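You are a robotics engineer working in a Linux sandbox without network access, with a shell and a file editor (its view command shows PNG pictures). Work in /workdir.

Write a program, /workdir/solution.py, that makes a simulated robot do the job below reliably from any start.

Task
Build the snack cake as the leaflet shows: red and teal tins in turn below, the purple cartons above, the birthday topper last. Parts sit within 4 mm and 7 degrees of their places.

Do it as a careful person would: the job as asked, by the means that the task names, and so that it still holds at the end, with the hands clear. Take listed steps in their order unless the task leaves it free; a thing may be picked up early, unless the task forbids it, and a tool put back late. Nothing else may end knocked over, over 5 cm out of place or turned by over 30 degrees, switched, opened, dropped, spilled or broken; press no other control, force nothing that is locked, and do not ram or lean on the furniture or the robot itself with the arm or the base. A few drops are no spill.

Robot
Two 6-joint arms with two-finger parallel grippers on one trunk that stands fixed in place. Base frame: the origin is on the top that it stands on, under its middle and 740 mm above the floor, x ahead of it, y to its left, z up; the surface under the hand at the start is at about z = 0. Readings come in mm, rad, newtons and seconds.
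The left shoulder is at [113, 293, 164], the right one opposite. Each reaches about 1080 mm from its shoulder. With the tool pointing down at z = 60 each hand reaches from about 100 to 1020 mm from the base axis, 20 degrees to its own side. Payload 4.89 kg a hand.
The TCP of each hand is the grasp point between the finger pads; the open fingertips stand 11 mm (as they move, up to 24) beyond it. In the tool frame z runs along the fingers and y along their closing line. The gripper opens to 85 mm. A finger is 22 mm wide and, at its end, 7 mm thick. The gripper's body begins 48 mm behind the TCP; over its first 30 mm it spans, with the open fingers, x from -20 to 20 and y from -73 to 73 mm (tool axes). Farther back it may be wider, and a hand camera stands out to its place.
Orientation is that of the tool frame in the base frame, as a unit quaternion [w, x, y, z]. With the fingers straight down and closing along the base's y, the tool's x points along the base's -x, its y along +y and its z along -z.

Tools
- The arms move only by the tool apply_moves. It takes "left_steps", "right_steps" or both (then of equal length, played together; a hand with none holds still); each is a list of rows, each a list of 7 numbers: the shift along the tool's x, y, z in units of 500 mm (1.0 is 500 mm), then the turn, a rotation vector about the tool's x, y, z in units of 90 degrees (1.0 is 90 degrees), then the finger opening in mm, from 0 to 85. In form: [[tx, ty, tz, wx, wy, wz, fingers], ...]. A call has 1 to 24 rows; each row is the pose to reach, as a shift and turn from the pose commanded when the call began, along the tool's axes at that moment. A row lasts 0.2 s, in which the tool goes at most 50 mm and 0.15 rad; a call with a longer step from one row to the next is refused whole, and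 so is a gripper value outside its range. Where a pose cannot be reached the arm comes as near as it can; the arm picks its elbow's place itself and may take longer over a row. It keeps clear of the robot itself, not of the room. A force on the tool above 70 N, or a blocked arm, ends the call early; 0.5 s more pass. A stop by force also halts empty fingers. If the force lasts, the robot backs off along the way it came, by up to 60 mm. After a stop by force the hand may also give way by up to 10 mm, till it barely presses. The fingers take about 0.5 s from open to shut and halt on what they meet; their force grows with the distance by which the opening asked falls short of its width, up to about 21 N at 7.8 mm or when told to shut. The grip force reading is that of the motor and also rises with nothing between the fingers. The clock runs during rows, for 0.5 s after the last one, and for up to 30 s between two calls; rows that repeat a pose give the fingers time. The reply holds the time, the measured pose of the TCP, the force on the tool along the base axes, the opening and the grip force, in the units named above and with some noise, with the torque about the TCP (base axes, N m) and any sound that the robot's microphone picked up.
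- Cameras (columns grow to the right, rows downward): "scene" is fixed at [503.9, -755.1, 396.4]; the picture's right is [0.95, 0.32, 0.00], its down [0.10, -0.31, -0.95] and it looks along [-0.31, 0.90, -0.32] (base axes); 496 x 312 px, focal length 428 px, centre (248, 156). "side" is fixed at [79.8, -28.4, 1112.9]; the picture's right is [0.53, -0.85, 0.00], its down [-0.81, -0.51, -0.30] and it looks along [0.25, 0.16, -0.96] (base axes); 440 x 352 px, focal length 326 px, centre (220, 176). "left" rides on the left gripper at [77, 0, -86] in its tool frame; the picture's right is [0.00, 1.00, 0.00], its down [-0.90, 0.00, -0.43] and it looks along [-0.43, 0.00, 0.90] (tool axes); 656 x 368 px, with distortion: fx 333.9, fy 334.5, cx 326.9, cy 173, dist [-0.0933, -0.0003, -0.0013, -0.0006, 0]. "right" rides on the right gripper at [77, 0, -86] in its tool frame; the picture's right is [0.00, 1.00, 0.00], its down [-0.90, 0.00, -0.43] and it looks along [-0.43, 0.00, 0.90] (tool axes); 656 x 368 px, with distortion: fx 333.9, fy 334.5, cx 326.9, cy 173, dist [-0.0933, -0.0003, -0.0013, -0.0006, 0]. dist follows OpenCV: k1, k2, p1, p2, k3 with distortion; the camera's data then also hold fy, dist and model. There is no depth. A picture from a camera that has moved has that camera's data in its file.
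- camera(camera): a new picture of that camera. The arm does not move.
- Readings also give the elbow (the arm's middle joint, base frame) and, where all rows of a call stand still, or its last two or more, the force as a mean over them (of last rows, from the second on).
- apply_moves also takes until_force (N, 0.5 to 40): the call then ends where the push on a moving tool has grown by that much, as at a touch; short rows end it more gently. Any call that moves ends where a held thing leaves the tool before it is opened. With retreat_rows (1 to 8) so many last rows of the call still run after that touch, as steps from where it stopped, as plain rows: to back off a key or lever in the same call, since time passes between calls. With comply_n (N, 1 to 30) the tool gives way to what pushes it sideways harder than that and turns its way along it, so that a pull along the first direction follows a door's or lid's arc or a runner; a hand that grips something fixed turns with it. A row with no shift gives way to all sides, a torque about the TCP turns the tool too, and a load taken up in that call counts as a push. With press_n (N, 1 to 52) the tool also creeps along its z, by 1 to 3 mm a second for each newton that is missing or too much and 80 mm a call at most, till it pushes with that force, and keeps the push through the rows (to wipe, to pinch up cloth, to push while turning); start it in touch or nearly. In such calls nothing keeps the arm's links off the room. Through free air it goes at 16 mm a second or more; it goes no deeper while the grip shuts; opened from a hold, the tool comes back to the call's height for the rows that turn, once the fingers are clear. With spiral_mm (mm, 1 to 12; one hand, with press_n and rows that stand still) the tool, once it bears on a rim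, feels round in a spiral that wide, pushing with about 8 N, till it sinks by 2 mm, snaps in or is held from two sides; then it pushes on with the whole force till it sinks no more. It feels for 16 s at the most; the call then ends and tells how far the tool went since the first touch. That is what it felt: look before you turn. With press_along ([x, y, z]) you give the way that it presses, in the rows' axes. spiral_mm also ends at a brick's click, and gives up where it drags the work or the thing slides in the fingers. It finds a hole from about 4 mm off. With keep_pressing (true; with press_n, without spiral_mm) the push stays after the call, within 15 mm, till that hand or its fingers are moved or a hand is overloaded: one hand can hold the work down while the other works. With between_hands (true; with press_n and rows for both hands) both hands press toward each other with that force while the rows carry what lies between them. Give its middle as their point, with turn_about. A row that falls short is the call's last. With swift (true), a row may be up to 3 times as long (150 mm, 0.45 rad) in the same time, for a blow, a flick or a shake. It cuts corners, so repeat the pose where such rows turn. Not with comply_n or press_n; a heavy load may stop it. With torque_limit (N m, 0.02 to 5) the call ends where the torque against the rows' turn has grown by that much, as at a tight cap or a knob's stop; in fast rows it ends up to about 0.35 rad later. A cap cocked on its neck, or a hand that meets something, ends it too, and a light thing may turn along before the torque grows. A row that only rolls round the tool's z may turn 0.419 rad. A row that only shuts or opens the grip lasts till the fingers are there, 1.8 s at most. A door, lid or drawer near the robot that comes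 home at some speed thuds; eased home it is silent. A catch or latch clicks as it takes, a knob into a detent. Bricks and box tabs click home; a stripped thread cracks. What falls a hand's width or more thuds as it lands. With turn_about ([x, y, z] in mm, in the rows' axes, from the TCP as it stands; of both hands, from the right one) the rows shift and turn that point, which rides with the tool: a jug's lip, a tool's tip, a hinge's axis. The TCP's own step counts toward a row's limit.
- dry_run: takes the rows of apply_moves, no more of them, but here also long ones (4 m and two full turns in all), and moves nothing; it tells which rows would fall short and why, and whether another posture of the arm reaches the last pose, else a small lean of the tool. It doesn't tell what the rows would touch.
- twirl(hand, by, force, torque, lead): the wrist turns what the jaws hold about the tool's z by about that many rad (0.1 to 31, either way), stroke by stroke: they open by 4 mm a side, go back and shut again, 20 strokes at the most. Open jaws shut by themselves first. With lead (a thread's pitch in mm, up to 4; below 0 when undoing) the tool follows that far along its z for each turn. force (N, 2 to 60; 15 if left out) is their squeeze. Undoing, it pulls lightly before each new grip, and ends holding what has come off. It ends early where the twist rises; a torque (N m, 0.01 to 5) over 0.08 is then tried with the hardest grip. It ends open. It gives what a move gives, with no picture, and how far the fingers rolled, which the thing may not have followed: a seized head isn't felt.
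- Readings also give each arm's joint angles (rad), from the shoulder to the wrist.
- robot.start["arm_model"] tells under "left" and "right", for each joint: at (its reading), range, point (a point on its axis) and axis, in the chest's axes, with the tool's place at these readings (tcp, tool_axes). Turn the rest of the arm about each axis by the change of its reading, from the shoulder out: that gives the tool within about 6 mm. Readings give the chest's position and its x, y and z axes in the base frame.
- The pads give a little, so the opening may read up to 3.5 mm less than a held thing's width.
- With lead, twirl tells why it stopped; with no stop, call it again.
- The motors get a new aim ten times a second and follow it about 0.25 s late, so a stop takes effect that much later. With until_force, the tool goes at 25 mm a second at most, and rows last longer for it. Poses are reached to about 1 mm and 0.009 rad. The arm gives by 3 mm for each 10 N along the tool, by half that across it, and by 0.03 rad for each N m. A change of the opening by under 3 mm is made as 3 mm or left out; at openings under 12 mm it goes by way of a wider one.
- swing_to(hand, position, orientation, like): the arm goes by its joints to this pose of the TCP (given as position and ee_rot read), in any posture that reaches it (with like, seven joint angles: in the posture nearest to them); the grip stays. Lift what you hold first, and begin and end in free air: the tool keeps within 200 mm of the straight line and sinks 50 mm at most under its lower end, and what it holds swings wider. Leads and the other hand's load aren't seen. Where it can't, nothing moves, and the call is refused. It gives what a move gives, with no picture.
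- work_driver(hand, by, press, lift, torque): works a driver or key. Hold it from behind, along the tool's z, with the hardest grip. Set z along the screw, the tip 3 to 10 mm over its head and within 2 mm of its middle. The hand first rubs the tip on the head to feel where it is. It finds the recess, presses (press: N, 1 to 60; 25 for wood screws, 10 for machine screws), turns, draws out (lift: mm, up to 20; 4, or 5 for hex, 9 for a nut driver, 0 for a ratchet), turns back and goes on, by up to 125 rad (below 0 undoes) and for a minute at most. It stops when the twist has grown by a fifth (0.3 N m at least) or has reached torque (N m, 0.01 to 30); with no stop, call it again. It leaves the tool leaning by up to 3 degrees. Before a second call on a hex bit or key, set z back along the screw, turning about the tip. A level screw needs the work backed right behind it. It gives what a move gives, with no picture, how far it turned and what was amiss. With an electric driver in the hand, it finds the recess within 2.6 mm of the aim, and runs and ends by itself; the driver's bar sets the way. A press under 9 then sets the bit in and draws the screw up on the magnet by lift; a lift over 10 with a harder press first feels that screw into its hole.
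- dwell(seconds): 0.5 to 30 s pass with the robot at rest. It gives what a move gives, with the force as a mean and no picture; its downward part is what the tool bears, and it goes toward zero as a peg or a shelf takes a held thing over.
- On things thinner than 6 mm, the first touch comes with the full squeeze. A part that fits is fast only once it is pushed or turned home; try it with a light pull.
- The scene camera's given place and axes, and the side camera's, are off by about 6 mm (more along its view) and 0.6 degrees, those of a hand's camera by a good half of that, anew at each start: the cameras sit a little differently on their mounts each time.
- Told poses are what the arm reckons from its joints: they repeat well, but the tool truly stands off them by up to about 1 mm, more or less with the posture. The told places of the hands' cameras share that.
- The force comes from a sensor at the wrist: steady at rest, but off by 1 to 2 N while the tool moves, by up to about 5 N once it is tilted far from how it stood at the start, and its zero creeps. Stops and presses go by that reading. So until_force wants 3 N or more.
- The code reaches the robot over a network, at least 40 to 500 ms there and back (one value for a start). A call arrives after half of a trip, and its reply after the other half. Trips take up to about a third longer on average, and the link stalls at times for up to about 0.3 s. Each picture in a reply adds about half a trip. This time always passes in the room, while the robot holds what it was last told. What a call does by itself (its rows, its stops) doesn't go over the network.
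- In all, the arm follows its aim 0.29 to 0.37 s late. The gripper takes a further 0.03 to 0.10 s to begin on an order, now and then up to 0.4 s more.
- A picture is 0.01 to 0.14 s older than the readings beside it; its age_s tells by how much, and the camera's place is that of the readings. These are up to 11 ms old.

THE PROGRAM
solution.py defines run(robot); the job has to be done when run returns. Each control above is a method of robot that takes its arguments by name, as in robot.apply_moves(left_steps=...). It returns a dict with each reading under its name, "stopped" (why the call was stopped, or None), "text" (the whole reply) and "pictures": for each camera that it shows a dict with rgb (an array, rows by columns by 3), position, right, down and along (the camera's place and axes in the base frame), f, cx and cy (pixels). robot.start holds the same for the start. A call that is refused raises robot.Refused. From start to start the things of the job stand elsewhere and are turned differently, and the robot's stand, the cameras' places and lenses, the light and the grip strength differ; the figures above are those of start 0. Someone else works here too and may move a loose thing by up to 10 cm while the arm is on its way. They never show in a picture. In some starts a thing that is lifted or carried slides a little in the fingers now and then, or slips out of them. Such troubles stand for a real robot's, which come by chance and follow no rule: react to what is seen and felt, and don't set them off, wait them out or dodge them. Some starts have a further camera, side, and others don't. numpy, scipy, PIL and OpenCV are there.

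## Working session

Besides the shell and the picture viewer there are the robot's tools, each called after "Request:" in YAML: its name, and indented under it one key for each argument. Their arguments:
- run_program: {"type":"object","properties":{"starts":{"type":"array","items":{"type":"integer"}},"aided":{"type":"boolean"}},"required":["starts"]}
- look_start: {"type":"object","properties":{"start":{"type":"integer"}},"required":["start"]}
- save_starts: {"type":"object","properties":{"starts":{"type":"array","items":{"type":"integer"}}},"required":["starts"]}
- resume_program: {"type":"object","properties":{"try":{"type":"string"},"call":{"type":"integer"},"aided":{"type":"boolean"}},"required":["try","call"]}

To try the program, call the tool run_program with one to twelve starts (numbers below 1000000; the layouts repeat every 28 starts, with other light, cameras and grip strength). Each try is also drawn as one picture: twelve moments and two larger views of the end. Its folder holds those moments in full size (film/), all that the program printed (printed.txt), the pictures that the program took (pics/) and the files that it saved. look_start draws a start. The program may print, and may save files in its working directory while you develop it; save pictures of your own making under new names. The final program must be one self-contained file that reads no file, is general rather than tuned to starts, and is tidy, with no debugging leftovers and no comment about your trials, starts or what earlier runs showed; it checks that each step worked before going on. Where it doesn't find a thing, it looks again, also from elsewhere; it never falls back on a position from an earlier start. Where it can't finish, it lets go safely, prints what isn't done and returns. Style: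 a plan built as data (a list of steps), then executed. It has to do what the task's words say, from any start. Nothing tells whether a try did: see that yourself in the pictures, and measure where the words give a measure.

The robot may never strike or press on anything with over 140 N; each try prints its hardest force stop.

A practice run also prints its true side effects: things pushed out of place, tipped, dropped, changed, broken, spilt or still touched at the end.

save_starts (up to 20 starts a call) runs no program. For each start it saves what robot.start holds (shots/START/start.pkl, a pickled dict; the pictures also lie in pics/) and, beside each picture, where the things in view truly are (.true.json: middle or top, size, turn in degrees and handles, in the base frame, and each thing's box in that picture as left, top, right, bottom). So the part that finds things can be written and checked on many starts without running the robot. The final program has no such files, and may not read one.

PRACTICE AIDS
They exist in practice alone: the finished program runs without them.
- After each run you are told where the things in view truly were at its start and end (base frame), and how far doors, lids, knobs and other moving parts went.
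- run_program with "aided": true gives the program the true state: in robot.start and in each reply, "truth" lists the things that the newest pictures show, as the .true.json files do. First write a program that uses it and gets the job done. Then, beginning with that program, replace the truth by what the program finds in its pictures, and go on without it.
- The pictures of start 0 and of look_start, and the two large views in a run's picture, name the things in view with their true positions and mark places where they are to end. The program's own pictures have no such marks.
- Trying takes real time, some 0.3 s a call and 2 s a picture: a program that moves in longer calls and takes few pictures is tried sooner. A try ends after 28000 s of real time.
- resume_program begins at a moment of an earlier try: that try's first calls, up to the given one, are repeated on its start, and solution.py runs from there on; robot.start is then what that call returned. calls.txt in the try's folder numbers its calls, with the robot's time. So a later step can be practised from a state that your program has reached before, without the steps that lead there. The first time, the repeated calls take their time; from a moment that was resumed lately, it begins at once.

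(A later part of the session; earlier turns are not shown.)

Request:
run_program:
  starts: [187,188,189,190,191,192,193,194,195,196,197,198]

```text
start 187: the program ran to its end; ended at 950 s after 390 calls; force stops 0; side effects: none; picture: runs/054_start187/film.png
truly, at the start (base frame, mm): round cake board middle [373.0, -11.0, 19.0], turned 88.0 degrees; square pillar middle [475.0, 148.0, 52.0], turned 109.0 degrees; red wafer roll tin middle [247.0, 264.0, 45.0], turned -121.0 degrees; teal wafer roll tin middle [265.0, 429.0, 45.0], turned -136.0 degrees; red wafer roll tin middle [332.0, 146.0, 45.0], turned 53.0 degrees; teal wafer roll tin middle [154.0, 23.0, 45.0], turned 117.0 degrees; red wafer roll tin middle [179.0, 160.0, 45.0], turned -87.0 degrees; teal wafer roll tin middle [465.0, 282.0, 45.0], turned 131.0 degrees; middle tier middle [317.0, -222.0, 42.0], turned -86.0 degrees; plum drop carton middle [281.0, -373.0, 31.0], turned 129.0 degrees; plum drop carton middle [442.0, -250.0, 31.0], turned -15.0 degrees; plum drop carton middle [105.0, -134.0, 31.0], turned -149.0 degrees; plum drop carton middle [134.0, -188.0, 31.0], turned -178.0 degrees; top tier middle [466.0, -336.0, 22.0], turned -170.0 degrees; birthday topper middle [346.0, 309.0, 57.0], turned -119.0 degrees; leaflet middle [621.0, -14.0, 133.0], turned -89.0 degrees
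truly, at the end (base frame, mm): round cake board middle [373.0, -11.0, 19.0], turned 88.0 degrees; square pillar middle [373.0, -11.0, 68.0], turned 89.0 degrees; red wafer roll tin middle [371.0, -79.0, 61.0], turned -167.0 degrees; teal wafer roll tin middle [313.0, -44.0, 61.0], turned 178.0 degrees; red wafer roll tin middle [433.0, 20.0, 61.0], turned 52.0 degrees; teal wafer roll tin middle [375.0, 56.0, 61.0], turned 116.0 degrees; red wafer roll tin middle [316.0, 24.0, 61.0], turned -88.0 degrees; teal wafer roll tin middle [430.0, -47.0, 61.0], turned 128.0 degrees; middle tier middle [373.0, -11.0, 147.0], turned -92.0 degrees; plum drop carton middle [371.0, -61.0, 142.0], turned 178.0 degrees; plum drop carton middle [374.0, 38.0, 142.0], turned -1.0 degrees; plum drop carton middle [423.0, -13.0, 142.0], turned -91.0 degrees; plum drop carton middle [323.0, -10.0, 142.0], turned 88.0 degrees; top tier middle [373.0, -11.0, 197.0], turned 178.0 degrees; birthday topper middle [372.0, -11.0, 247.0], turned -91.0 degrees; leaflet middle [621.0, -14.0, 133.0], turned -89.0 degrees
Setback: the part is not between the fingers.
The cake is built.

start 188: the program ran to its end; ended at 715 s after 377 calls; force stops 0; side effects: none; picture: runs/054_start188/film.png
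truly, at the start (base frame, mm): round cake board middle [340.0, -2.0, 19.0], turned -89.0 degrees; square pillar middle [493.0, 361.0, 52.0], turned 9.0 degrees; red wafer roll tin middle [377.0, 434.0, 45.0], turned -70.0 degrees; teal wafer roll tin middle [178.0, 87.0, 45.0], turned -137.0 degrees; red wafer roll tin middle [134.0, 9.0, 45.0], turned 99.0 degrees; teal wafer roll tin middle [188.0, 164.0, 45.0], turned -10.0 degrees; red wafer roll tin middle [316.0, 285.0, 45.0], turned 126.0 degrees; teal wafer roll tin middle [484.0, 148.0, 45.0], turned -86.0 degrees; middle tier middle [334.0, -398.0, 42.0], turned 115.0 degrees; plum drop carton middle [495.0, -39.0, 31.0], turned -83.0 degrees; plum drop carton middle [231.0, -224.0, 31.0], turned -105.0 degrees; plum drop carton middle [484.0, -234.0, 31.0], turned -86.0 degrees; plum drop carton middle [264.0, -156.0, 31.0], turned -52.0 degrees; top tier middle [88.0, -116.0, 22.0], turned -99.0 degrees; birthday topper middle [549.0, 278.0, 57.0], turned -116.0 degrees; leaflet middle [624.0, 0.0, 133.0], turned -90.0 degrees
truly, at the end (base frame, mm): round cake board middle [339.0, -2.0, 19.0], turned -89.0 degrees; square pillar middle [339.0, -2.0, 68.0], turned 1.0 degrees; red wafer roll tin middle [280.0, 31.0, 61.0], turned -69.0 degrees; teal wafer roll tin middle [397.0, -36.0, 61.0], turned -137.0 degrees; red wafer roll tin middle [397.0, 32.0, 61.0], turned 100.0 degrees; teal wafer roll tin middle [281.0, -37.0, 61.0], turned -8.0 degrees; red wafer roll tin middle [339.0, -70.0, 61.0], turned 81.0 degrees; teal wafer roll tin middle [337.0, 65.0, 61.0], turned -86.0 degrees; middle tier middle [339.0, -2.0, 147.0], turned 91.0 degrees; plum drop carton middle [339.0, 48.0, 142.0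], turned 1.0 degrees; plum drop carton middle [340.0, -52.0, 142.0], turned 0.0 degrees; plum drop carton middle [389.0, -1.0, 142.0], turned -89.0 degrees; plum drop carton middle [290.0, -2.0, 142.0], turned -89.0 degrees; top tier middle [339.0, -2.0, 197.0], turned -89.0 degrees; birthday topper middle [339.0, -2.0, 247.0], turned -89.0 degrees; leaflet middle [624.0, 0.0, 133.0], turned -90.0 degrees
The cake is built.

start 189: the program ran to its end; ended at 731 s after 380 calls; force stops 0; side effects: none; picture: runs/054_start189/film.png
truly, at the start (base frame, mm): round cake board middle [357.0, 66.0, 19.0], turned -85.0 degrees; square pillar middle [604.0, 251.0, 52.0], turned 109.0 degrees; red wafer roll tin middle [198.0, 202.0, 45.0], turned -47.0 degrees; teal wafer roll tin middle [115.0, 0.0, 45.0], turned -93.0 degrees; red wafer roll tin middle [271.0, 365.0, 45.0], turned -169.0 degrees; teal wafer roll tin middle [81.0, 164.0, 45.0], turned -147.0 degrees; red wafer roll tin middle [294.0, 279.0, 45.0], turned 99.0 degrees; teal wafer roll tin middle [400.0, 243.0, 45.0], turned 29.0 degrees; middle tier middle [358.0, -176.0, 42.0], turned -101.0 degrees; plum drop carton middle [218.0, 38.0, 31.0], turned 105.0 degrees; plum drop carton middle [210.0, -96.0, 31.0], turned -10.0 degrees; plum drop carton middle [255.0, -304.0, 31.0], turned 27.0 degrees; plum drop carton middle [144.0, -186.0, 31.0], turned -176.0 degrees; top tier middle [258.0, -406.0, 22.0], turned -93.0 degrees; birthday topper middle [412.0, 347.0, 57.0], turned -78.0 degrees; ceiling light switch rocker middle [734.0, 400.0, 403.0], turned to 7.0 degrees (shut -7.0, open 7.0)
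truly, at the end (base frame, mm): round cake board middle [357.0, 67.0, 19.0], turned -85.0 degrees; square pillar middle [357.0, 67.0, 68.0], turned 95.0 degrees; red wafer roll tin middle [363.0, -2.0, 61.0], turned -71.0 degrees; teal wafer roll tin middle [418.0, 38.0, 61.0], turned -88.0 degrees; red wafer roll tin middle [296.0, 95.0, 61.0], turned -164.0 degrees; teal wafer roll tin middle [351.0, 134.0, 61.0], turned -142.0 degrees; red wafer roll tin middle [413.0, 105.0, 61.0], turned 105.0 degrees; teal wafer roll tin middle [302.0, 27.0, 61.0], turned 33.0 degrees; middle tier middle [357.0, 67.0, 147.0], turned -86.0 degrees; plum drop carton middle [407.0, 70.0, 142.0], turned 94.0 degrees; plum drop carton middle [361.0, 17.0, 142.0], turned 4.0 degrees; plum drop carton middle [354.0, 116.0, 142.0], turned -176.0 degrees; plum drop carton middle [308.0, 63.0, 142.0], turned 94.0 degrees; top tier middle [357.0, 67.0, 197.0], turned -86.0 degrees; birthday topper middle [356.0, 68.0, 247.0], turned -86.0 degrees; topper holder middle [412.0, 347.0, 15.0], turned 102.0 degrees
truly, parts that move: ceiling light switch rocker turns from -7 (shut) to 7 (open) degrees: 7 at the start, 7 to 7 on the way, 7 at the end
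The cake is built.

start 190: the program ran to its end; ended at 813 s after 359 calls; force stops 0; side effects: none; picture: runs/054_start190/film.png
truly, at the start (base frame, mm): round cake board middle [356.0, 113.0, 19.0], turned -89.0 degrees; square pillar middle [362.0, 540.0, 52.0], turned 177.0 degrees; red wafer roll tin middle [468.0, 367.0, 45.0], turned 119.0 degrees; teal wafer roll tin middle [206.0, 56.0, 45.0], turned 146.0 degrees; red wafer roll tin middle [133.0, 144.0, 45.0], turned -77.0 degrees; teal wafer roll tin middle [327.0, 472.0, 45.0], turned 145.0 degrees; red wafer roll tin middle [169.0, 318.0, 45.0], turned 25.0 degrees; teal wafer roll tin middle [343.0, 294.0, 45.0], turned -50.0 degrees; middle tier middle [342.0, -109.0, 42.0], turned -84.0 degrees; plum drop carton middle [178.0, -142.0, 31.0], turned -153.0 degrees; plum drop carton middle [278.0, -318.0, 31.0], turned 37.0 degrees; plum drop carton middle [253.0, -224.0, 31.0], turned -45.0 degrees; plum drop carton middle [336.0, -254.0, 31.0], turned 161.0 degrees; top tier middle [537.0, -266.0, 22.0], turned 177.0 degrees; birthday topper middle [391.0, 380.0, 57.0], turned -101.0 degrees; topper holder middle [391.0, 380.0, 15.0], turned 79.0 degrees
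truly, at the end (base frame, mm): round cake board middle [355.0, 112.0, 19.0], turned -89.0 degrees; square pillar middle [355.0, 112.0, 68.0], turned -178.0 degrees; red wafer roll tin middle [357.0, 44.0, 61.0], turned 121.0 degrees; teal wafer roll tin middle [415.0, 80.0, 61.0], turned 148.0 degrees; red wafer roll tin middle [413.0, 147.0, 61.0], turned -76.0 degrees; teal wafer roll tin middle [354.0, 180.0, 61.0], turned -17.0 degrees; red wafer roll tin middle [295.0, 145.0, 61.0], turned -52.0 degrees; teal wafer roll tin middle [298.0, 76.0, 61.0], turned -48.0 degrees; middle tier middle [355.0, 112.0, 147.0], turned -88.0 degrees; plum drop carton middle [357.0, 62.0, 142.0], turned -178.0 degrees; plum drop carton middle [353.0, 162.0, 142.0], turned -178.0 degrees; plum drop carton middle [404.0, 113.0, 142.0], turned -88.0 degrees; plum drop carton middle [305.0, 111.0, 142.0], turned 92.0 degrees; top tier middle [355.0, 112.0, 197.0], turned -178.0 degrees; birthday topper middle [356.0, 111.0, 247.0], turned -87.0 degrees; leaflet middle [624.0, 100.0, 133.0], turned -90.0 degrees
The cake is built.

start 191: the program ran to its end; ended at 740 s after 377 calls; force stops 0; side effects: none; picture: runs/054_start191/film.png
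truly, at the start (base frame, mm): round cake board middle [335.0, 0.0, 19.0], turned -90.0 degrees; square pillar middle [167.0, 298.0, 52.0], turned 109.0 degrees; red wafer roll tin middle [366.0, 328.0, 45.0], turned 165.0 degrees; teal wafer roll tin middle [306.0, 189.0, 45.0], turned 127.0 degrees; red wafer roll tin middle [571.0, 333.0, 45.0], turned 145.0 degrees; teal wafer roll tin middle [188.0, 233.0, 45.0], turned 166.0 degrees; red wafer roll tin middle [470.0, 141.0, 45.0], turned 62.0 degrees; teal wafer roll tin middle [181.0, 28.0, 45.0], turned 125.0 degrees; middle tier middle [333.0, -226.0, 42.0], turned -4.0 degrees; plum drop carton middle [93.0, -183.0, 31.0], turned -12.0 degrees; plum drop carton middle [185.0, -285.0, 31.0], turned 155.0 degrees; plum drop carton middle [523.0, -283.0, 31.0], turned -50.0 degrees; plum drop carton middle [147.0, -128.0, 31.0], turned 0.0 degrees; top tier middle [365.0, -425.0, 22.0], turned 169.0 degrees; birthday topper middle [437.0, 222.0, 57.0], turned -81.0 degrees; topper holder middle [437.0, 222.0, 15.0], turned 99.0 degrees
truly, at the end (base frame, mm): round cake board middle [336.0, 0.0, 19.0], turned -90.0 degrees; square pillar middle [336.0, -1.0, 68.0], turned 0.0 degrees; red wafer roll tin middle [336.0, -68.0, 61.0], turned 105.0 degrees; teal wafer roll tin middle [394.0, -34.0, 61.0], turned 128.0 degrees; red wafer roll tin middle [394.0, 33.0, 61.0], turned 146.0 degrees; teal wafer roll tin middle [277.0, -34.0, 61.0], turned 167.0 degrees; red wafer roll tin middle [277.0, 33.0, 61.0], turned 63.0 degrees; teal wafer roll tin middle [336.0, 67.0, 61.0], turned 126.0 degrees; middle tier middle [335.0, -1.0, 147.0], turned 0.0 degrees; plum drop carton middle [285.0, 0.0, 142.0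], turned -91.0 degrees; plum drop carton middle [335.0, -51.0, 142.0], turned -180.0 degrees; plum drop carton middle [336.0, 49.0, 142.0], turned -1.0 degrees; plum drop carton middle [385.0, -1.0, 142.0], turned -90.0 degrees; top tier middle [335.0, -1.0, 197.0], turned 180.0 degrees; birthday topper middle [336.0, -1.0, 247.0], turned -90.0 degrees; topper holder middle [437.0, 222.0, 15.0], turned 99.0 degrees
truly, parts that move: ceiling light switch rocker turns from -7 (shut) to 7 (open) degrees: 7 at the start, 7 to 7 on the way, 7 at the end
Setback: the part is not between the fingers.
The cake is built.

start 192: the program ran to its end; ended at 835 s after 366 calls; force stops 0; side effects: none; picture: runs/054_start192/film.png
truly, at the start (base frame, mm): round cake board middle [253.0, 45.0, 19.0], turned -91.0 degrees; square pillar middle [413.0, 273.0, 52.0], turned -136.0 degrees; red wafer roll tin middle [209.0, 362.0, 45.0], turned 38.0 degrees; teal wafer roll tin middle [295.0, 233.0, 45.0], turned 91.0 degrees; red wafer roll tin middle [442.0, 126.0, 45.0], turned 135.0 degrees; teal wafer roll tin middle [402.0, -42.0, 45.0], turned 68.0 degrees; red wafer roll tin middle [589.0, 294.0, 45.0], turned -161.0 degrees; teal wafer roll tin middle [482.0, 267.0, 45.0], turned 27.0 degrees; middle tier middle [282.0, -202.0, 42.0], turned -87.0 degrees; plum drop carton middle [149.0, -281.0, 31.0], turned 37.0 degrees; plum drop carton middle [309.0, -323.0, 31.0], turned -126.0 degrees; plum drop carton middle [338.0, -423.0, 31.0], turned -39.0 degrees; plum drop carton middle [404.0, -142.0, 31.0], turned 26.0 degrees; top tier middle [445.0, -293.0, 22.0], turned -32.0 degrees; birthday topper middle [337.0, 312.0, 57.0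], turned -54.0 degrees; ceiling light switch rocker middle [734.0, 400.0, 403.0], turned to 7.0 degrees (shut -7.0, open 7.0)
truly, at the end (base frame, mm): round cake board middle [253.0, 45.0, 19.0], turned -91.0 degrees; square pillar middle [253.0, 45.0, 68.0], turned -91.0 degrees; red wafer roll tin middle [195.0, 80.0, 61.0], turned 172.0 degrees; teal wafer roll tin middle [254.0, 113.0, 61.0], turned 89.0 degrees; red wafer roll tin middle [252.0, -22.0, 61.0], turned 133.0 degrees; teal wafer roll tin middle [312.0, 10.0, 61.0], turned 66.0 degrees; red wafer roll tin middle [313.0, 77.0, 61.0], turned -162.0 degrees; teal wafer roll tin middle [194.0, 12.0, 61.0], turned 26.0 degrees; middle tier middle [253.0, 45.0, 147.0], turned -91.0 degrees; plum drop carton middle [254.0, 95.0, 142.0], turned -1.0 degrees; plum drop carton middle [303.0, 44.0, 142.0], turned -92.0 degrees; plum drop carton middle [203.0, 46.0, 142.0], turned -90.0 degrees; plum drop carton middle [253.0, -4.0, 142.0], turned -1.0 degrees; top tier middle [254.0, 45.0, 197.0], turned -1.0 degrees; birthday topper middle [254.0, 45.0, 247.0], turned -91.0 degrees; topper holder middle [336.0, 311.0, 15.0], turned 126.0 degrees
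truly, parts that move: ceiling light switch rocker turns from -7 (shut) to 7 (open) degrees: 7 at the start, 7 to 7 on the way, 7 at the end
The cake is built.

start 193: the program ran to its end; ended at 757 s after 380 calls; force stops 0; side effects: none; picture: runs/054_start193/film.png
truly, at the start (base frame, mm): round cake board middle [351.0, 2.0, 19.0], turned -93.0 degrees; square pillar middle [251.0, 239.0, 52.0], turned 133.0 degrees; red wafer roll tin middle [477.0, 153.0, 45.0], turned 118.0 degrees; teal wafer roll tin middle [553.0, 300.0, 45.0], turned -13.0 degrees; red wafer roll tin middle [95.0, 193.0, 45.0], turned -120.0 degrees; teal wafer roll tin middle [374.0, 157.0, 45.0], turned 95.0 degrees; red wafer roll tin middle [343.0, 435.0, 45.0], turned 120.0 degrees; teal wafer roll tin middle [233.0, 175.0, 45.0], turned 9.0 degrees; middle tier middle [384.0, -234.0, 42.0], turned 124.0 degrees; plum drop carton middle [87.0, -299.0, 31.0], turned 16.0 degrees; plum drop carton middle [312.0, 151.0, 31.0], turned -172.0 degrees; plum drop carton middle [205.0, 30.0, 31.0], turned -16.0 degrees; plum drop carton middle [140.0, -218.0, 31.0], turned 44.0 degrees; top tier middle [444.0, -423.0, 22.0], turned 7.0 degrees; birthday topper middle [423.0, 257.0, 57.0], turned -78.0 degrees; leaflet middle [630.0, 7.0, 133.0], turned -89.0 degrees
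truly, at the end (base frame, mm): round cake board middle [350.0, 2.0, 19.0], turned -93.0 degrees; square pillar middle [350.0, 2.0, 68.0], turned 177.0 degrees; red wafer roll tin middle [347.0, -66.0, 61.0], turned 84.0 degrees; teal wafer roll tin middle [407.0, -36.0, 61.0], turned -16.0 degrees; red wafer roll tin middle [293.0, 39.0, 61.0], turned -120.0 degrees; teal wafer roll tin middle [290.0, -29.0, 61.0], turned 93.0 degrees; red wafer roll tin middle [411.0, 32.0, 61.0], turned 117.0 degrees; teal wafer roll tin middle [354.0, 69.0, 61.0], turned 5.0 degrees; middle tier middle [350.0, 2.0, 147.0], turned 88.0 degrees; plum drop carton middle [352.0, 52.0, 142.0], turned -3.0 degrees; plum drop carton middle [400.0, 0.0, 142.0], turned -92.0 degrees; plum drop carton middle [348.0, -48.0, 142.0], turned -3.0 degrees; plum drop carton middle [300.0, 3.0, 142.0], turned 89.0 degrees; top tier middle [351.0, 2.0, 197.0], turned -3.0 degrees; birthday topper middle [350.0, 1.0, 247.0], turned -93.0 degrees; topper holder middle [422.0, 257.0, 15.0], turned 102.0 degrees
The cake is built.

start 194: the program ran to its end; ended at 791 s after 365 calls; force stops 0; side effects: none; picture: runs/054_start194/film.png
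truly, at the start (base frame, mm): round cake board middle [314.0, -7.0, 19.0], turned -87.0 degrees; square pillar middle [277.0, 202.0, 52.0], turned 77.0 degrees; red wafer roll tin middle [340.0, 187.0, 45.0], turned -36.0 degrees; teal wafer roll tin middle [475.0, 49.0, 45.0], turned -145.0 degrees; red wafer roll tin middle [420.0, 143.0, 45.0], turned 80.0 degrees; teal wafer roll tin middle [302.0, 302.0, 45.0], turned -102.0 degrees; red wafer roll tin middle [208.0, 260.0, 45.0], turned -115.0 degrees; teal wafer roll tin middle [491.0, 288.0, 45.0], turned 12.0 degrees; middle tier middle [392.0, -208.0, 42.0], turned -95.0 degrees; plum drop carton middle [125.0, 29.0, 31.0], turned 8.0 degrees; plum drop carton middle [248.0, -202.0, 31.0], turned 7.0 degrees; plum drop carton middle [211.0, -385.0, 31.0], turned -123.0 degrees; plum drop carton middle [70.0, -194.0, 31.0], turned 38.0 degrees; top tier middle [352.0, -413.0, 22.0], turned -4.0 degrees; birthday topper middle [414.0, 280.0, 57.0], turned -86.0 degrees; leaflet middle [630.0, 11.0, 133.0], turned -90.0 degrees
truly, at the end (base frame, mm): round cake board middle [313.0, -7.0, 19.0], turned -87.0 degrees; square pillar middle [313.0, -7.0, 68.0], turned 94.0 degrees; red wafer roll tin middle [253.0, 23.0, 61.0], turned -32.0 degrees; teal wafer roll tin middle [309.0, 60.0, 61.0], turned -140.0 degrees; red wafer roll tin middle [369.0, 30.0, 61.0], turned 82.0 degrees; teal wafer roll tin middle [257.0, -45.0, 61.0], turned -99.0 degrees; red wafer roll tin middle [317.0, -74.0, 61.0], turned -157.0 degrees; teal wafer roll tin middle [374.0, -37.0, 61.0], turned 16.0 degrees; middle tier middle [313.0, -8.0, 147.0], turned -87.0 degrees; plum drop carton middle [263.0, -10.0, 142.0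], turned 93.0 degrees; plum drop carton middle [310.0, 42.0, 142.0], turned 4.0 degrees; plum drop carton middle [316.0, -58.0, 142.0], turned -177.0 degrees; plum drop carton middle [363.0, -4.0, 142.0], turned -86.0 degrees; top tier middle [313.0, -8.0, 197.0], turned 4.0 degrees; birthday topper middle [313.0, -8.0, 247.0], turned -86.0 degrees; topper holder middle [414.0, 280.0, 15.0], turned 94.0 degrees
The cake is built.

start 195: the program ran to its end; ended at 748 s after 368 calls; force stops 0; side effects: none; picture: runs/054_start195/film.png
truly, at the start (base frame, mm): round cake board middle [374.0, 25.0, 19.0], turned -97.0 degrees; square pillar middle [105.0, 136.0, 52.0], turned -2.0 degrees; red wafer roll tin middle [306.0, 410.0, 45.0], turned 11.0 degrees; teal wafer roll tin middle [89.0, 223.0, 45.0], turned 62.0 degrees; red wafer roll tin middle [379.0, 215.0, 45.0], turned -106.0 degrees; teal wafer roll tin middle [167.0, -17.0, 45.0], turned 32.0 degrees; red wafer roll tin middle [385.0, 391.0, 45.0], turned -104.0 degrees; teal wafer roll tin middle [217.0, 170.0, 45.0], turned -2.0 degrees; middle tier middle [331.0, -251.0, 42.0], turned -96.0 degrees; plum drop carton middle [504.0, -240.0, 31.0], turned -131.0 degrees; plum drop carton middle [321.0, -436.0, 31.0], turned 143.0 degrees; plum drop carton middle [94.0, -221.0, 31.0], turned -77.0 degrees; plum drop carton middle [172.0, -325.0, 31.0], turned 127.0 degrees; top tier middle [496.0, -354.0, 22.0], turned -40.0 degrees; birthday topper middle [298.0, 236.0, 57.0], turned -86.0 degrees; topper holder middle [298.0, 236.0, 15.0], turned 94.0 degrees
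truly, at the end (base frame, mm): round cake board middle [374.0, 25.0, 19.0], turned -97.0 degrees; square pillar middle [373.0, 25.0, 68.0], turned -6.0 degrees; red wafer roll tin middle [319.0, 66.0, 61.0], turned 5.0 degrees; teal wafer roll tin middle [382.0, 92.0, 61.0], turned 177.0 degrees; red wafer roll tin middle [365.0, -42.0, 61.0], turned -100.0 degrees; teal wafer roll tin middle [427.0, -15.0, 61.0], turned 26.0 degrees; red wafer roll tin middle [436.0, 51.0, 61.0], turned -112.0 degrees; teal wafer roll tin middle [312.0, -2.0, 61.0], turned -9.0 degrees; middle tier middle [374.0, 25.0, 147.0], turned -96.0 degrees; plum drop carton middle [423.0, 20.0, 142.0], turned -96.0 degrees; plum drop carton middle [369.0, -24.0, 142.0], turned 174.0 degrees; plum drop carton middle [324.0, 30.0, 142.0], turned 85.0 degrees; plum drop carton middle [379.0, 75.0, 142.0], turned 173.0 degrees; top tier middle [374.0, 26.0, 197.0], turned -6.0 degrees; birthday topper middle [374.0, 26.0, 247.0], turned -95.0 degrees; topper holder middle [297.0, 236.0, 15.0], turned 94.0 degrees
truly, parts that move: ceiling light switch rocker turns from -7 (shut) to 7 (open) degrees: 7 at the start, 7 to 7 on the way, 7 at the end
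Setback: the part is not between the fingers.
The cake is built.

start 196: the program ran to its end; ended at 897 s after 428 calls; force stops 0; side effects: none; picture: runs/054_start196/film.png
truly, at the start (base frame, mm): round cake board middle [364.0, 71.0, 19.0], turned 19.0 degrees; square pillar middle [433.0, 532.0, 52.0], turned 123.0 degrees; red wafer roll tin middle [189.0, 414.0, 45.0], turned 19.0 degrees; teal wafer roll tin middle [224.0, 309.0, 45.0], turned -145.0 degrees; red wafer roll tin middle [344.0, 267.0, 45.0], turned 29.0 degrees; teal wafer roll tin middle [339.0, 477.0, 45.0], turned 79.0 degrees; red wafer roll tin middle [421.0, 238.0, 45.0], turned 90.0 degrees; teal wafer roll tin middle [317.0, 394.0, 45.0], turned 19.0 degrees; middle tier middle [382.0, -205.0, 42.0], turned 20.0 degrees; plum drop carton middle [148.0, 14.0, 31.0], turned 158.0 degrees; plum drop carton middle [242.0, 229.0, 31.0], turned 176.0 degrees; plum drop carton middle [109.0, -280.0, 31.0], turned -138.0 degrees; plum drop carton middle [122.0, -196.0, 31.0], turned 5.0 degrees; top tier middle [101.0, -110.0, 22.0], turned -161.0 degrees; birthday topper middle [527.0, 317.0, 57.0], turned -80.0 degrees; leaflet middle [613.0, -8.0, 133.0], turned -91.0 degrees
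truly, at the end (base frame, mm): round cake board middle [364.0, 71.0, 19.0], turned 19.0 degrees; square pillar middle [364.0, 71.0, 68.0], turned 109.0 degrees; red wafer roll tin middle [377.0, 137.0, 61.0], turned 156.0 degrees; teal wafer roll tin middle [313.0, 115.0, 61.0], turned -128.0 degrees; red wafer roll tin middle [300.0, 48.0, 61.0], turned 34.0 degrees; teal wafer roll tin middle [351.0, 5.0, 61.0], turned 85.0 degrees; red wafer roll tin middle [415.0, 26.0, 61.0], turned 94.0 degrees; teal wafer roll tin middle [428.0, 93.0, 61.0], turned 22.0 degrees; middle tier middle [364.0, 71.0, 147.0], turned 19.0 degrees; plum drop carton middle [381.0, 24.0, 142.0], turned -161.0 degrees; plum drop carton middle [412.0, 87.0, 142.0], turned -72.0 degrees; plum drop carton middle [349.0, 118.0, 142.0], turned -161.0 degrees; plum drop carton middle [317.0, 55.0, 142.0], turned -71.0 degrees; top tier middle [364.0, 71.0, 197.0], turned -161.0 degrees; birthday topper middle [364.0, 71.0, 247.0], turned -160.0 degrees; yellow t-shirt middle [307.0, -719.0, 32.0], its own corners (two of the hem, then the upper outer ends) [[386.0, -715.0, 1.0], [314.0, -723.0, 1.0], [258.0, -621.0, 1.0], [362.0, -796.0, 1.0]], the middle of its top edge [223.0, -697.0, 5.0], 20% lying open
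truly, parts that move: ceiling light switch rocker turns from -7 (shut) to 7 (open) degrees: 7 at the start, 7 to 7 on the way, 7 at the end
The cake is built.

start 197: the program ran to its end; ended at 817 s after 360 calls; force stops 0; side effects: none; picture: runs/054_start197/film.png
truly, at the start (base frame, mm): round cake board middle [372.0, 93.0, 19.0], turned -147.0 degrees; square pillar middle [491.0, 276.0, 52.0], turned 25.0 degrees; red wafer roll tin middle [290.0, 319.0, 45.0], turned -23.0 degrees; teal wafer roll tin middle [327.0, 418.0, 45.0], turned -9.0 degrees; red wafer roll tin middle [207.0, 468.0, 45.0], turned 151.0 degrees; teal wafer roll tin middle [362.0, 527.0, 45.0], turned -22.0 degrees; red wafer roll tin middle [185.0, 162.0, 45.0], turned -161.0 degrees; teal wafer roll tin middle [384.0, 305.0, 45.0], turned 100.0 degrees; middle tier middle [396.0, -189.0, 42.0], turned -3.0 degrees; plum drop carton middle [129.0, 36.0, 31.0], turned 159.0 degrees; plum drop carton middle [100.0, -271.0, 31.0], turned 143.0 degrees; plum drop carton middle [105.0, -173.0, 31.0], turned 148.0 degrees; plum drop carton middle [250.0, -160.0, 31.0], turned -75.0 degrees; top tier middle [407.0, -347.0, 22.0], turned 96.0 degrees; birthday topper middle [428.0, 422.0, 57.0], turned -113.0 degrees; ceiling light switch rocker middle [734.0, 500.0, 403.0], turned to 7.0 degrees (shut -7.0, open 7.0)
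truly, at the end (base frame, mm): round cake board middle [373.0, 93.0, 19.0], turned -147.0 degrees; square pillar middle [373.0, 93.0, 68.0], turned 34.0 degrees; red wafer roll tin middle [316.0, 55.0, 61.0], turned -21.0 degrees; teal wafer roll tin middle [312.0, 123.0, 61.0], turned -5.0 degrees; red wafer roll tin middle [369.0, 160.0, 61.0], turned -56.0 degrees; teal wafer roll tin middle [377.0, 26.0, 61.0], turned -18.0 degrees; red wafer roll tin middle [433.0, 63.0, 61.0], turned -159.0 degrees; teal wafer roll tin middle [430.0, 130.0, 61.0], turned 105.0 degrees; middle tier middle [373.0, 93.0, 147.0], turned 34.0 degrees; plum drop carton middle [400.0, 52.0, 142.0], turned -146.0 degrees; plum drop carton middle [344.0, 134.0, 142.0], turned -146.0 degrees; plum drop carton middle [332.0, 65.0, 142.0], turned 124.0 degrees; plum drop carton middle [414.0, 121.0, 142.0], turned -56.0 degrees; top tier middle [373.0, 93.0, 197.0], turned 123.0 degrees; birthday topper middle [373.0, 93.0, 247.0], turned -146.0 degrees; leaflet middle [624.0, 100.0, 133.0], turned -90.0 degrees
truly, parts that move: ceiling light switch rocker turns from -7 (shut) to 7 (open) degrees: 7 at the start, 7 to 7 on the way, 7 at the end
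The cake is built.

start 198: the program ran to its end; ended at 706 s after 359 calls; force stops 0; side effects: none; picture: runs/054_start198/film.png
truly, at the start (base frame, mm): round cake board middle [335.0, 0.0, 19.0], turned -90.0 degrees; square pillar middle [364.0, 300.0, 52.0], turned -143.0 degrees; red wafer roll tin middle [330.0, 180.0, 45.0], turned -130.0 degrees; teal wafer roll tin middle [115.0, 94.0, 45.0], turned 61.0 degrees; red wafer roll tin middle [264.0, 273.0, 45.0], turned -124.0 degrees; teal wafer roll tin middle [438.0, 190.0, 45.0], turned -115.0 degrees; red wafer roll tin middle [424.0, 401.0, 45.0], turned -173.0 degrees; teal wafer roll tin middle [162.0, 322.0, 45.0], turned -168.0 degrees; middle tier middle [403.0, -221.0, 42.0], turned -160.0 degrees; plum drop carton middle [198.0, 112.0, 31.0], turned -46.0 degrees; plum drop carton middle [163.0, -17.0, 31.0], turned -38.0 degrees; plum drop carton middle [199.0, -139.0, 31.0], turned -152.0 degrees; plum drop carton middle [268.0, -279.0, 31.0], turned -175.0 degrees; top tier middle [306.0, -403.0, 22.0], turned -154.0 degrees; birthday topper middle [454.0, 299.0, 57.0], turned -115.0 degrees; leaflet middle [620.0, 38.0, 133.0], turned -92.0 degrees
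truly, at the end (base frame, mm): round cake board middle [335.0, -1.0, 19.0], turned -90.0 degrees; square pillar middle [336.0, 0.0, 68.0], turned -179.0 degrees; red wafer roll tin middle [394.0, 33.0, 61.0], turned -130.0 degrees; teal wafer roll tin middle [394.0, -35.0, 61.0], turned 60.0 degrees; red wafer roll tin middle [277.0, 33.0, 61.0], turned -124.0 degrees; teal wafer roll tin middle [336.0, 67.0, 61.0], turned -115.0 degrees; red wafer roll tin middle [336.0, -68.0, 61.0], turned 113.0 degrees; teal wafer roll tin middle [277.0, -34.0, 61.0], turned 131.0 degrees; middle tier middle [336.0, -1.0, 147.0], turned 180.0 degrees; plum drop carton middle [385.0, 0.0, 142.0], turned -90.0 degrees; plum drop carton middle [336.0, 49.0, 142.0], turned 0.0 degrees; plum drop carton middle [286.0, 0.0, 142.0], turned -91.0 degrees; plum drop carton middle [335.0, -50.0, 142.0], turned 179.0 degrees; top tier middle [336.0, -1.0, 197.0], turned 180.0 degrees; birthday topper middle [336.0, -1.0, 247.0], turned -90.0 degrees; topper holder middle [455.0, 299.0, 15.0], turned 65.0 degrees
The cake is built.
```

```bash
cd /workdir && md5sum solution.py && ls runs | tail -14 && ls runs/054_start196 && cat runs/054_start196/printed.txt | head -20 && ls dev
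```

```text
a0a8a581c1e264daa5ee241408d4b667  solution.py
053_start185
053_start186
054_start187
054_start188
054_start189
054_start190
054_start191
054_start192
054_start193
054_start194
054_start195
054_start196
054_start197
054_start198
calls.txt
film
film.png
pics
printed.txt
solution.py
The cake is built.
a.png
a.py
a.txt
b.png
b.txt
ed.py
explib.py
final_candidate.txt
geo0.pkl
geo0.py
kin0.py
lay.py
lay0.png
lay1.png
lid.py
lint.py
load.py
near.py
o.png
ortho.py
pl.sh
plot.py
r.py
r_head.py
rep.py
scene0.png
sdata.py
shm.py
shw.py
side0.png
sq_sum.py
sum.py
t2.py
t_cam.py
t_dry.py
t_edge.py
t_find.py
t_fit.py
t_leaf.py
t_miss.py
t_plain.py
t_plan.py
t_renew.py
t_seat.py
t_self.py
t_top.py
t_top2.py
t_track.py
util.py
why.py
x_aid.py
x_crush.py
x_dry.py
x_dry2.py
x_house.py
x_mast.py
x_probe.py
x_sq.py
x_sq2.py
x_sq3.py
x_sq4.py
x_survey.py
```

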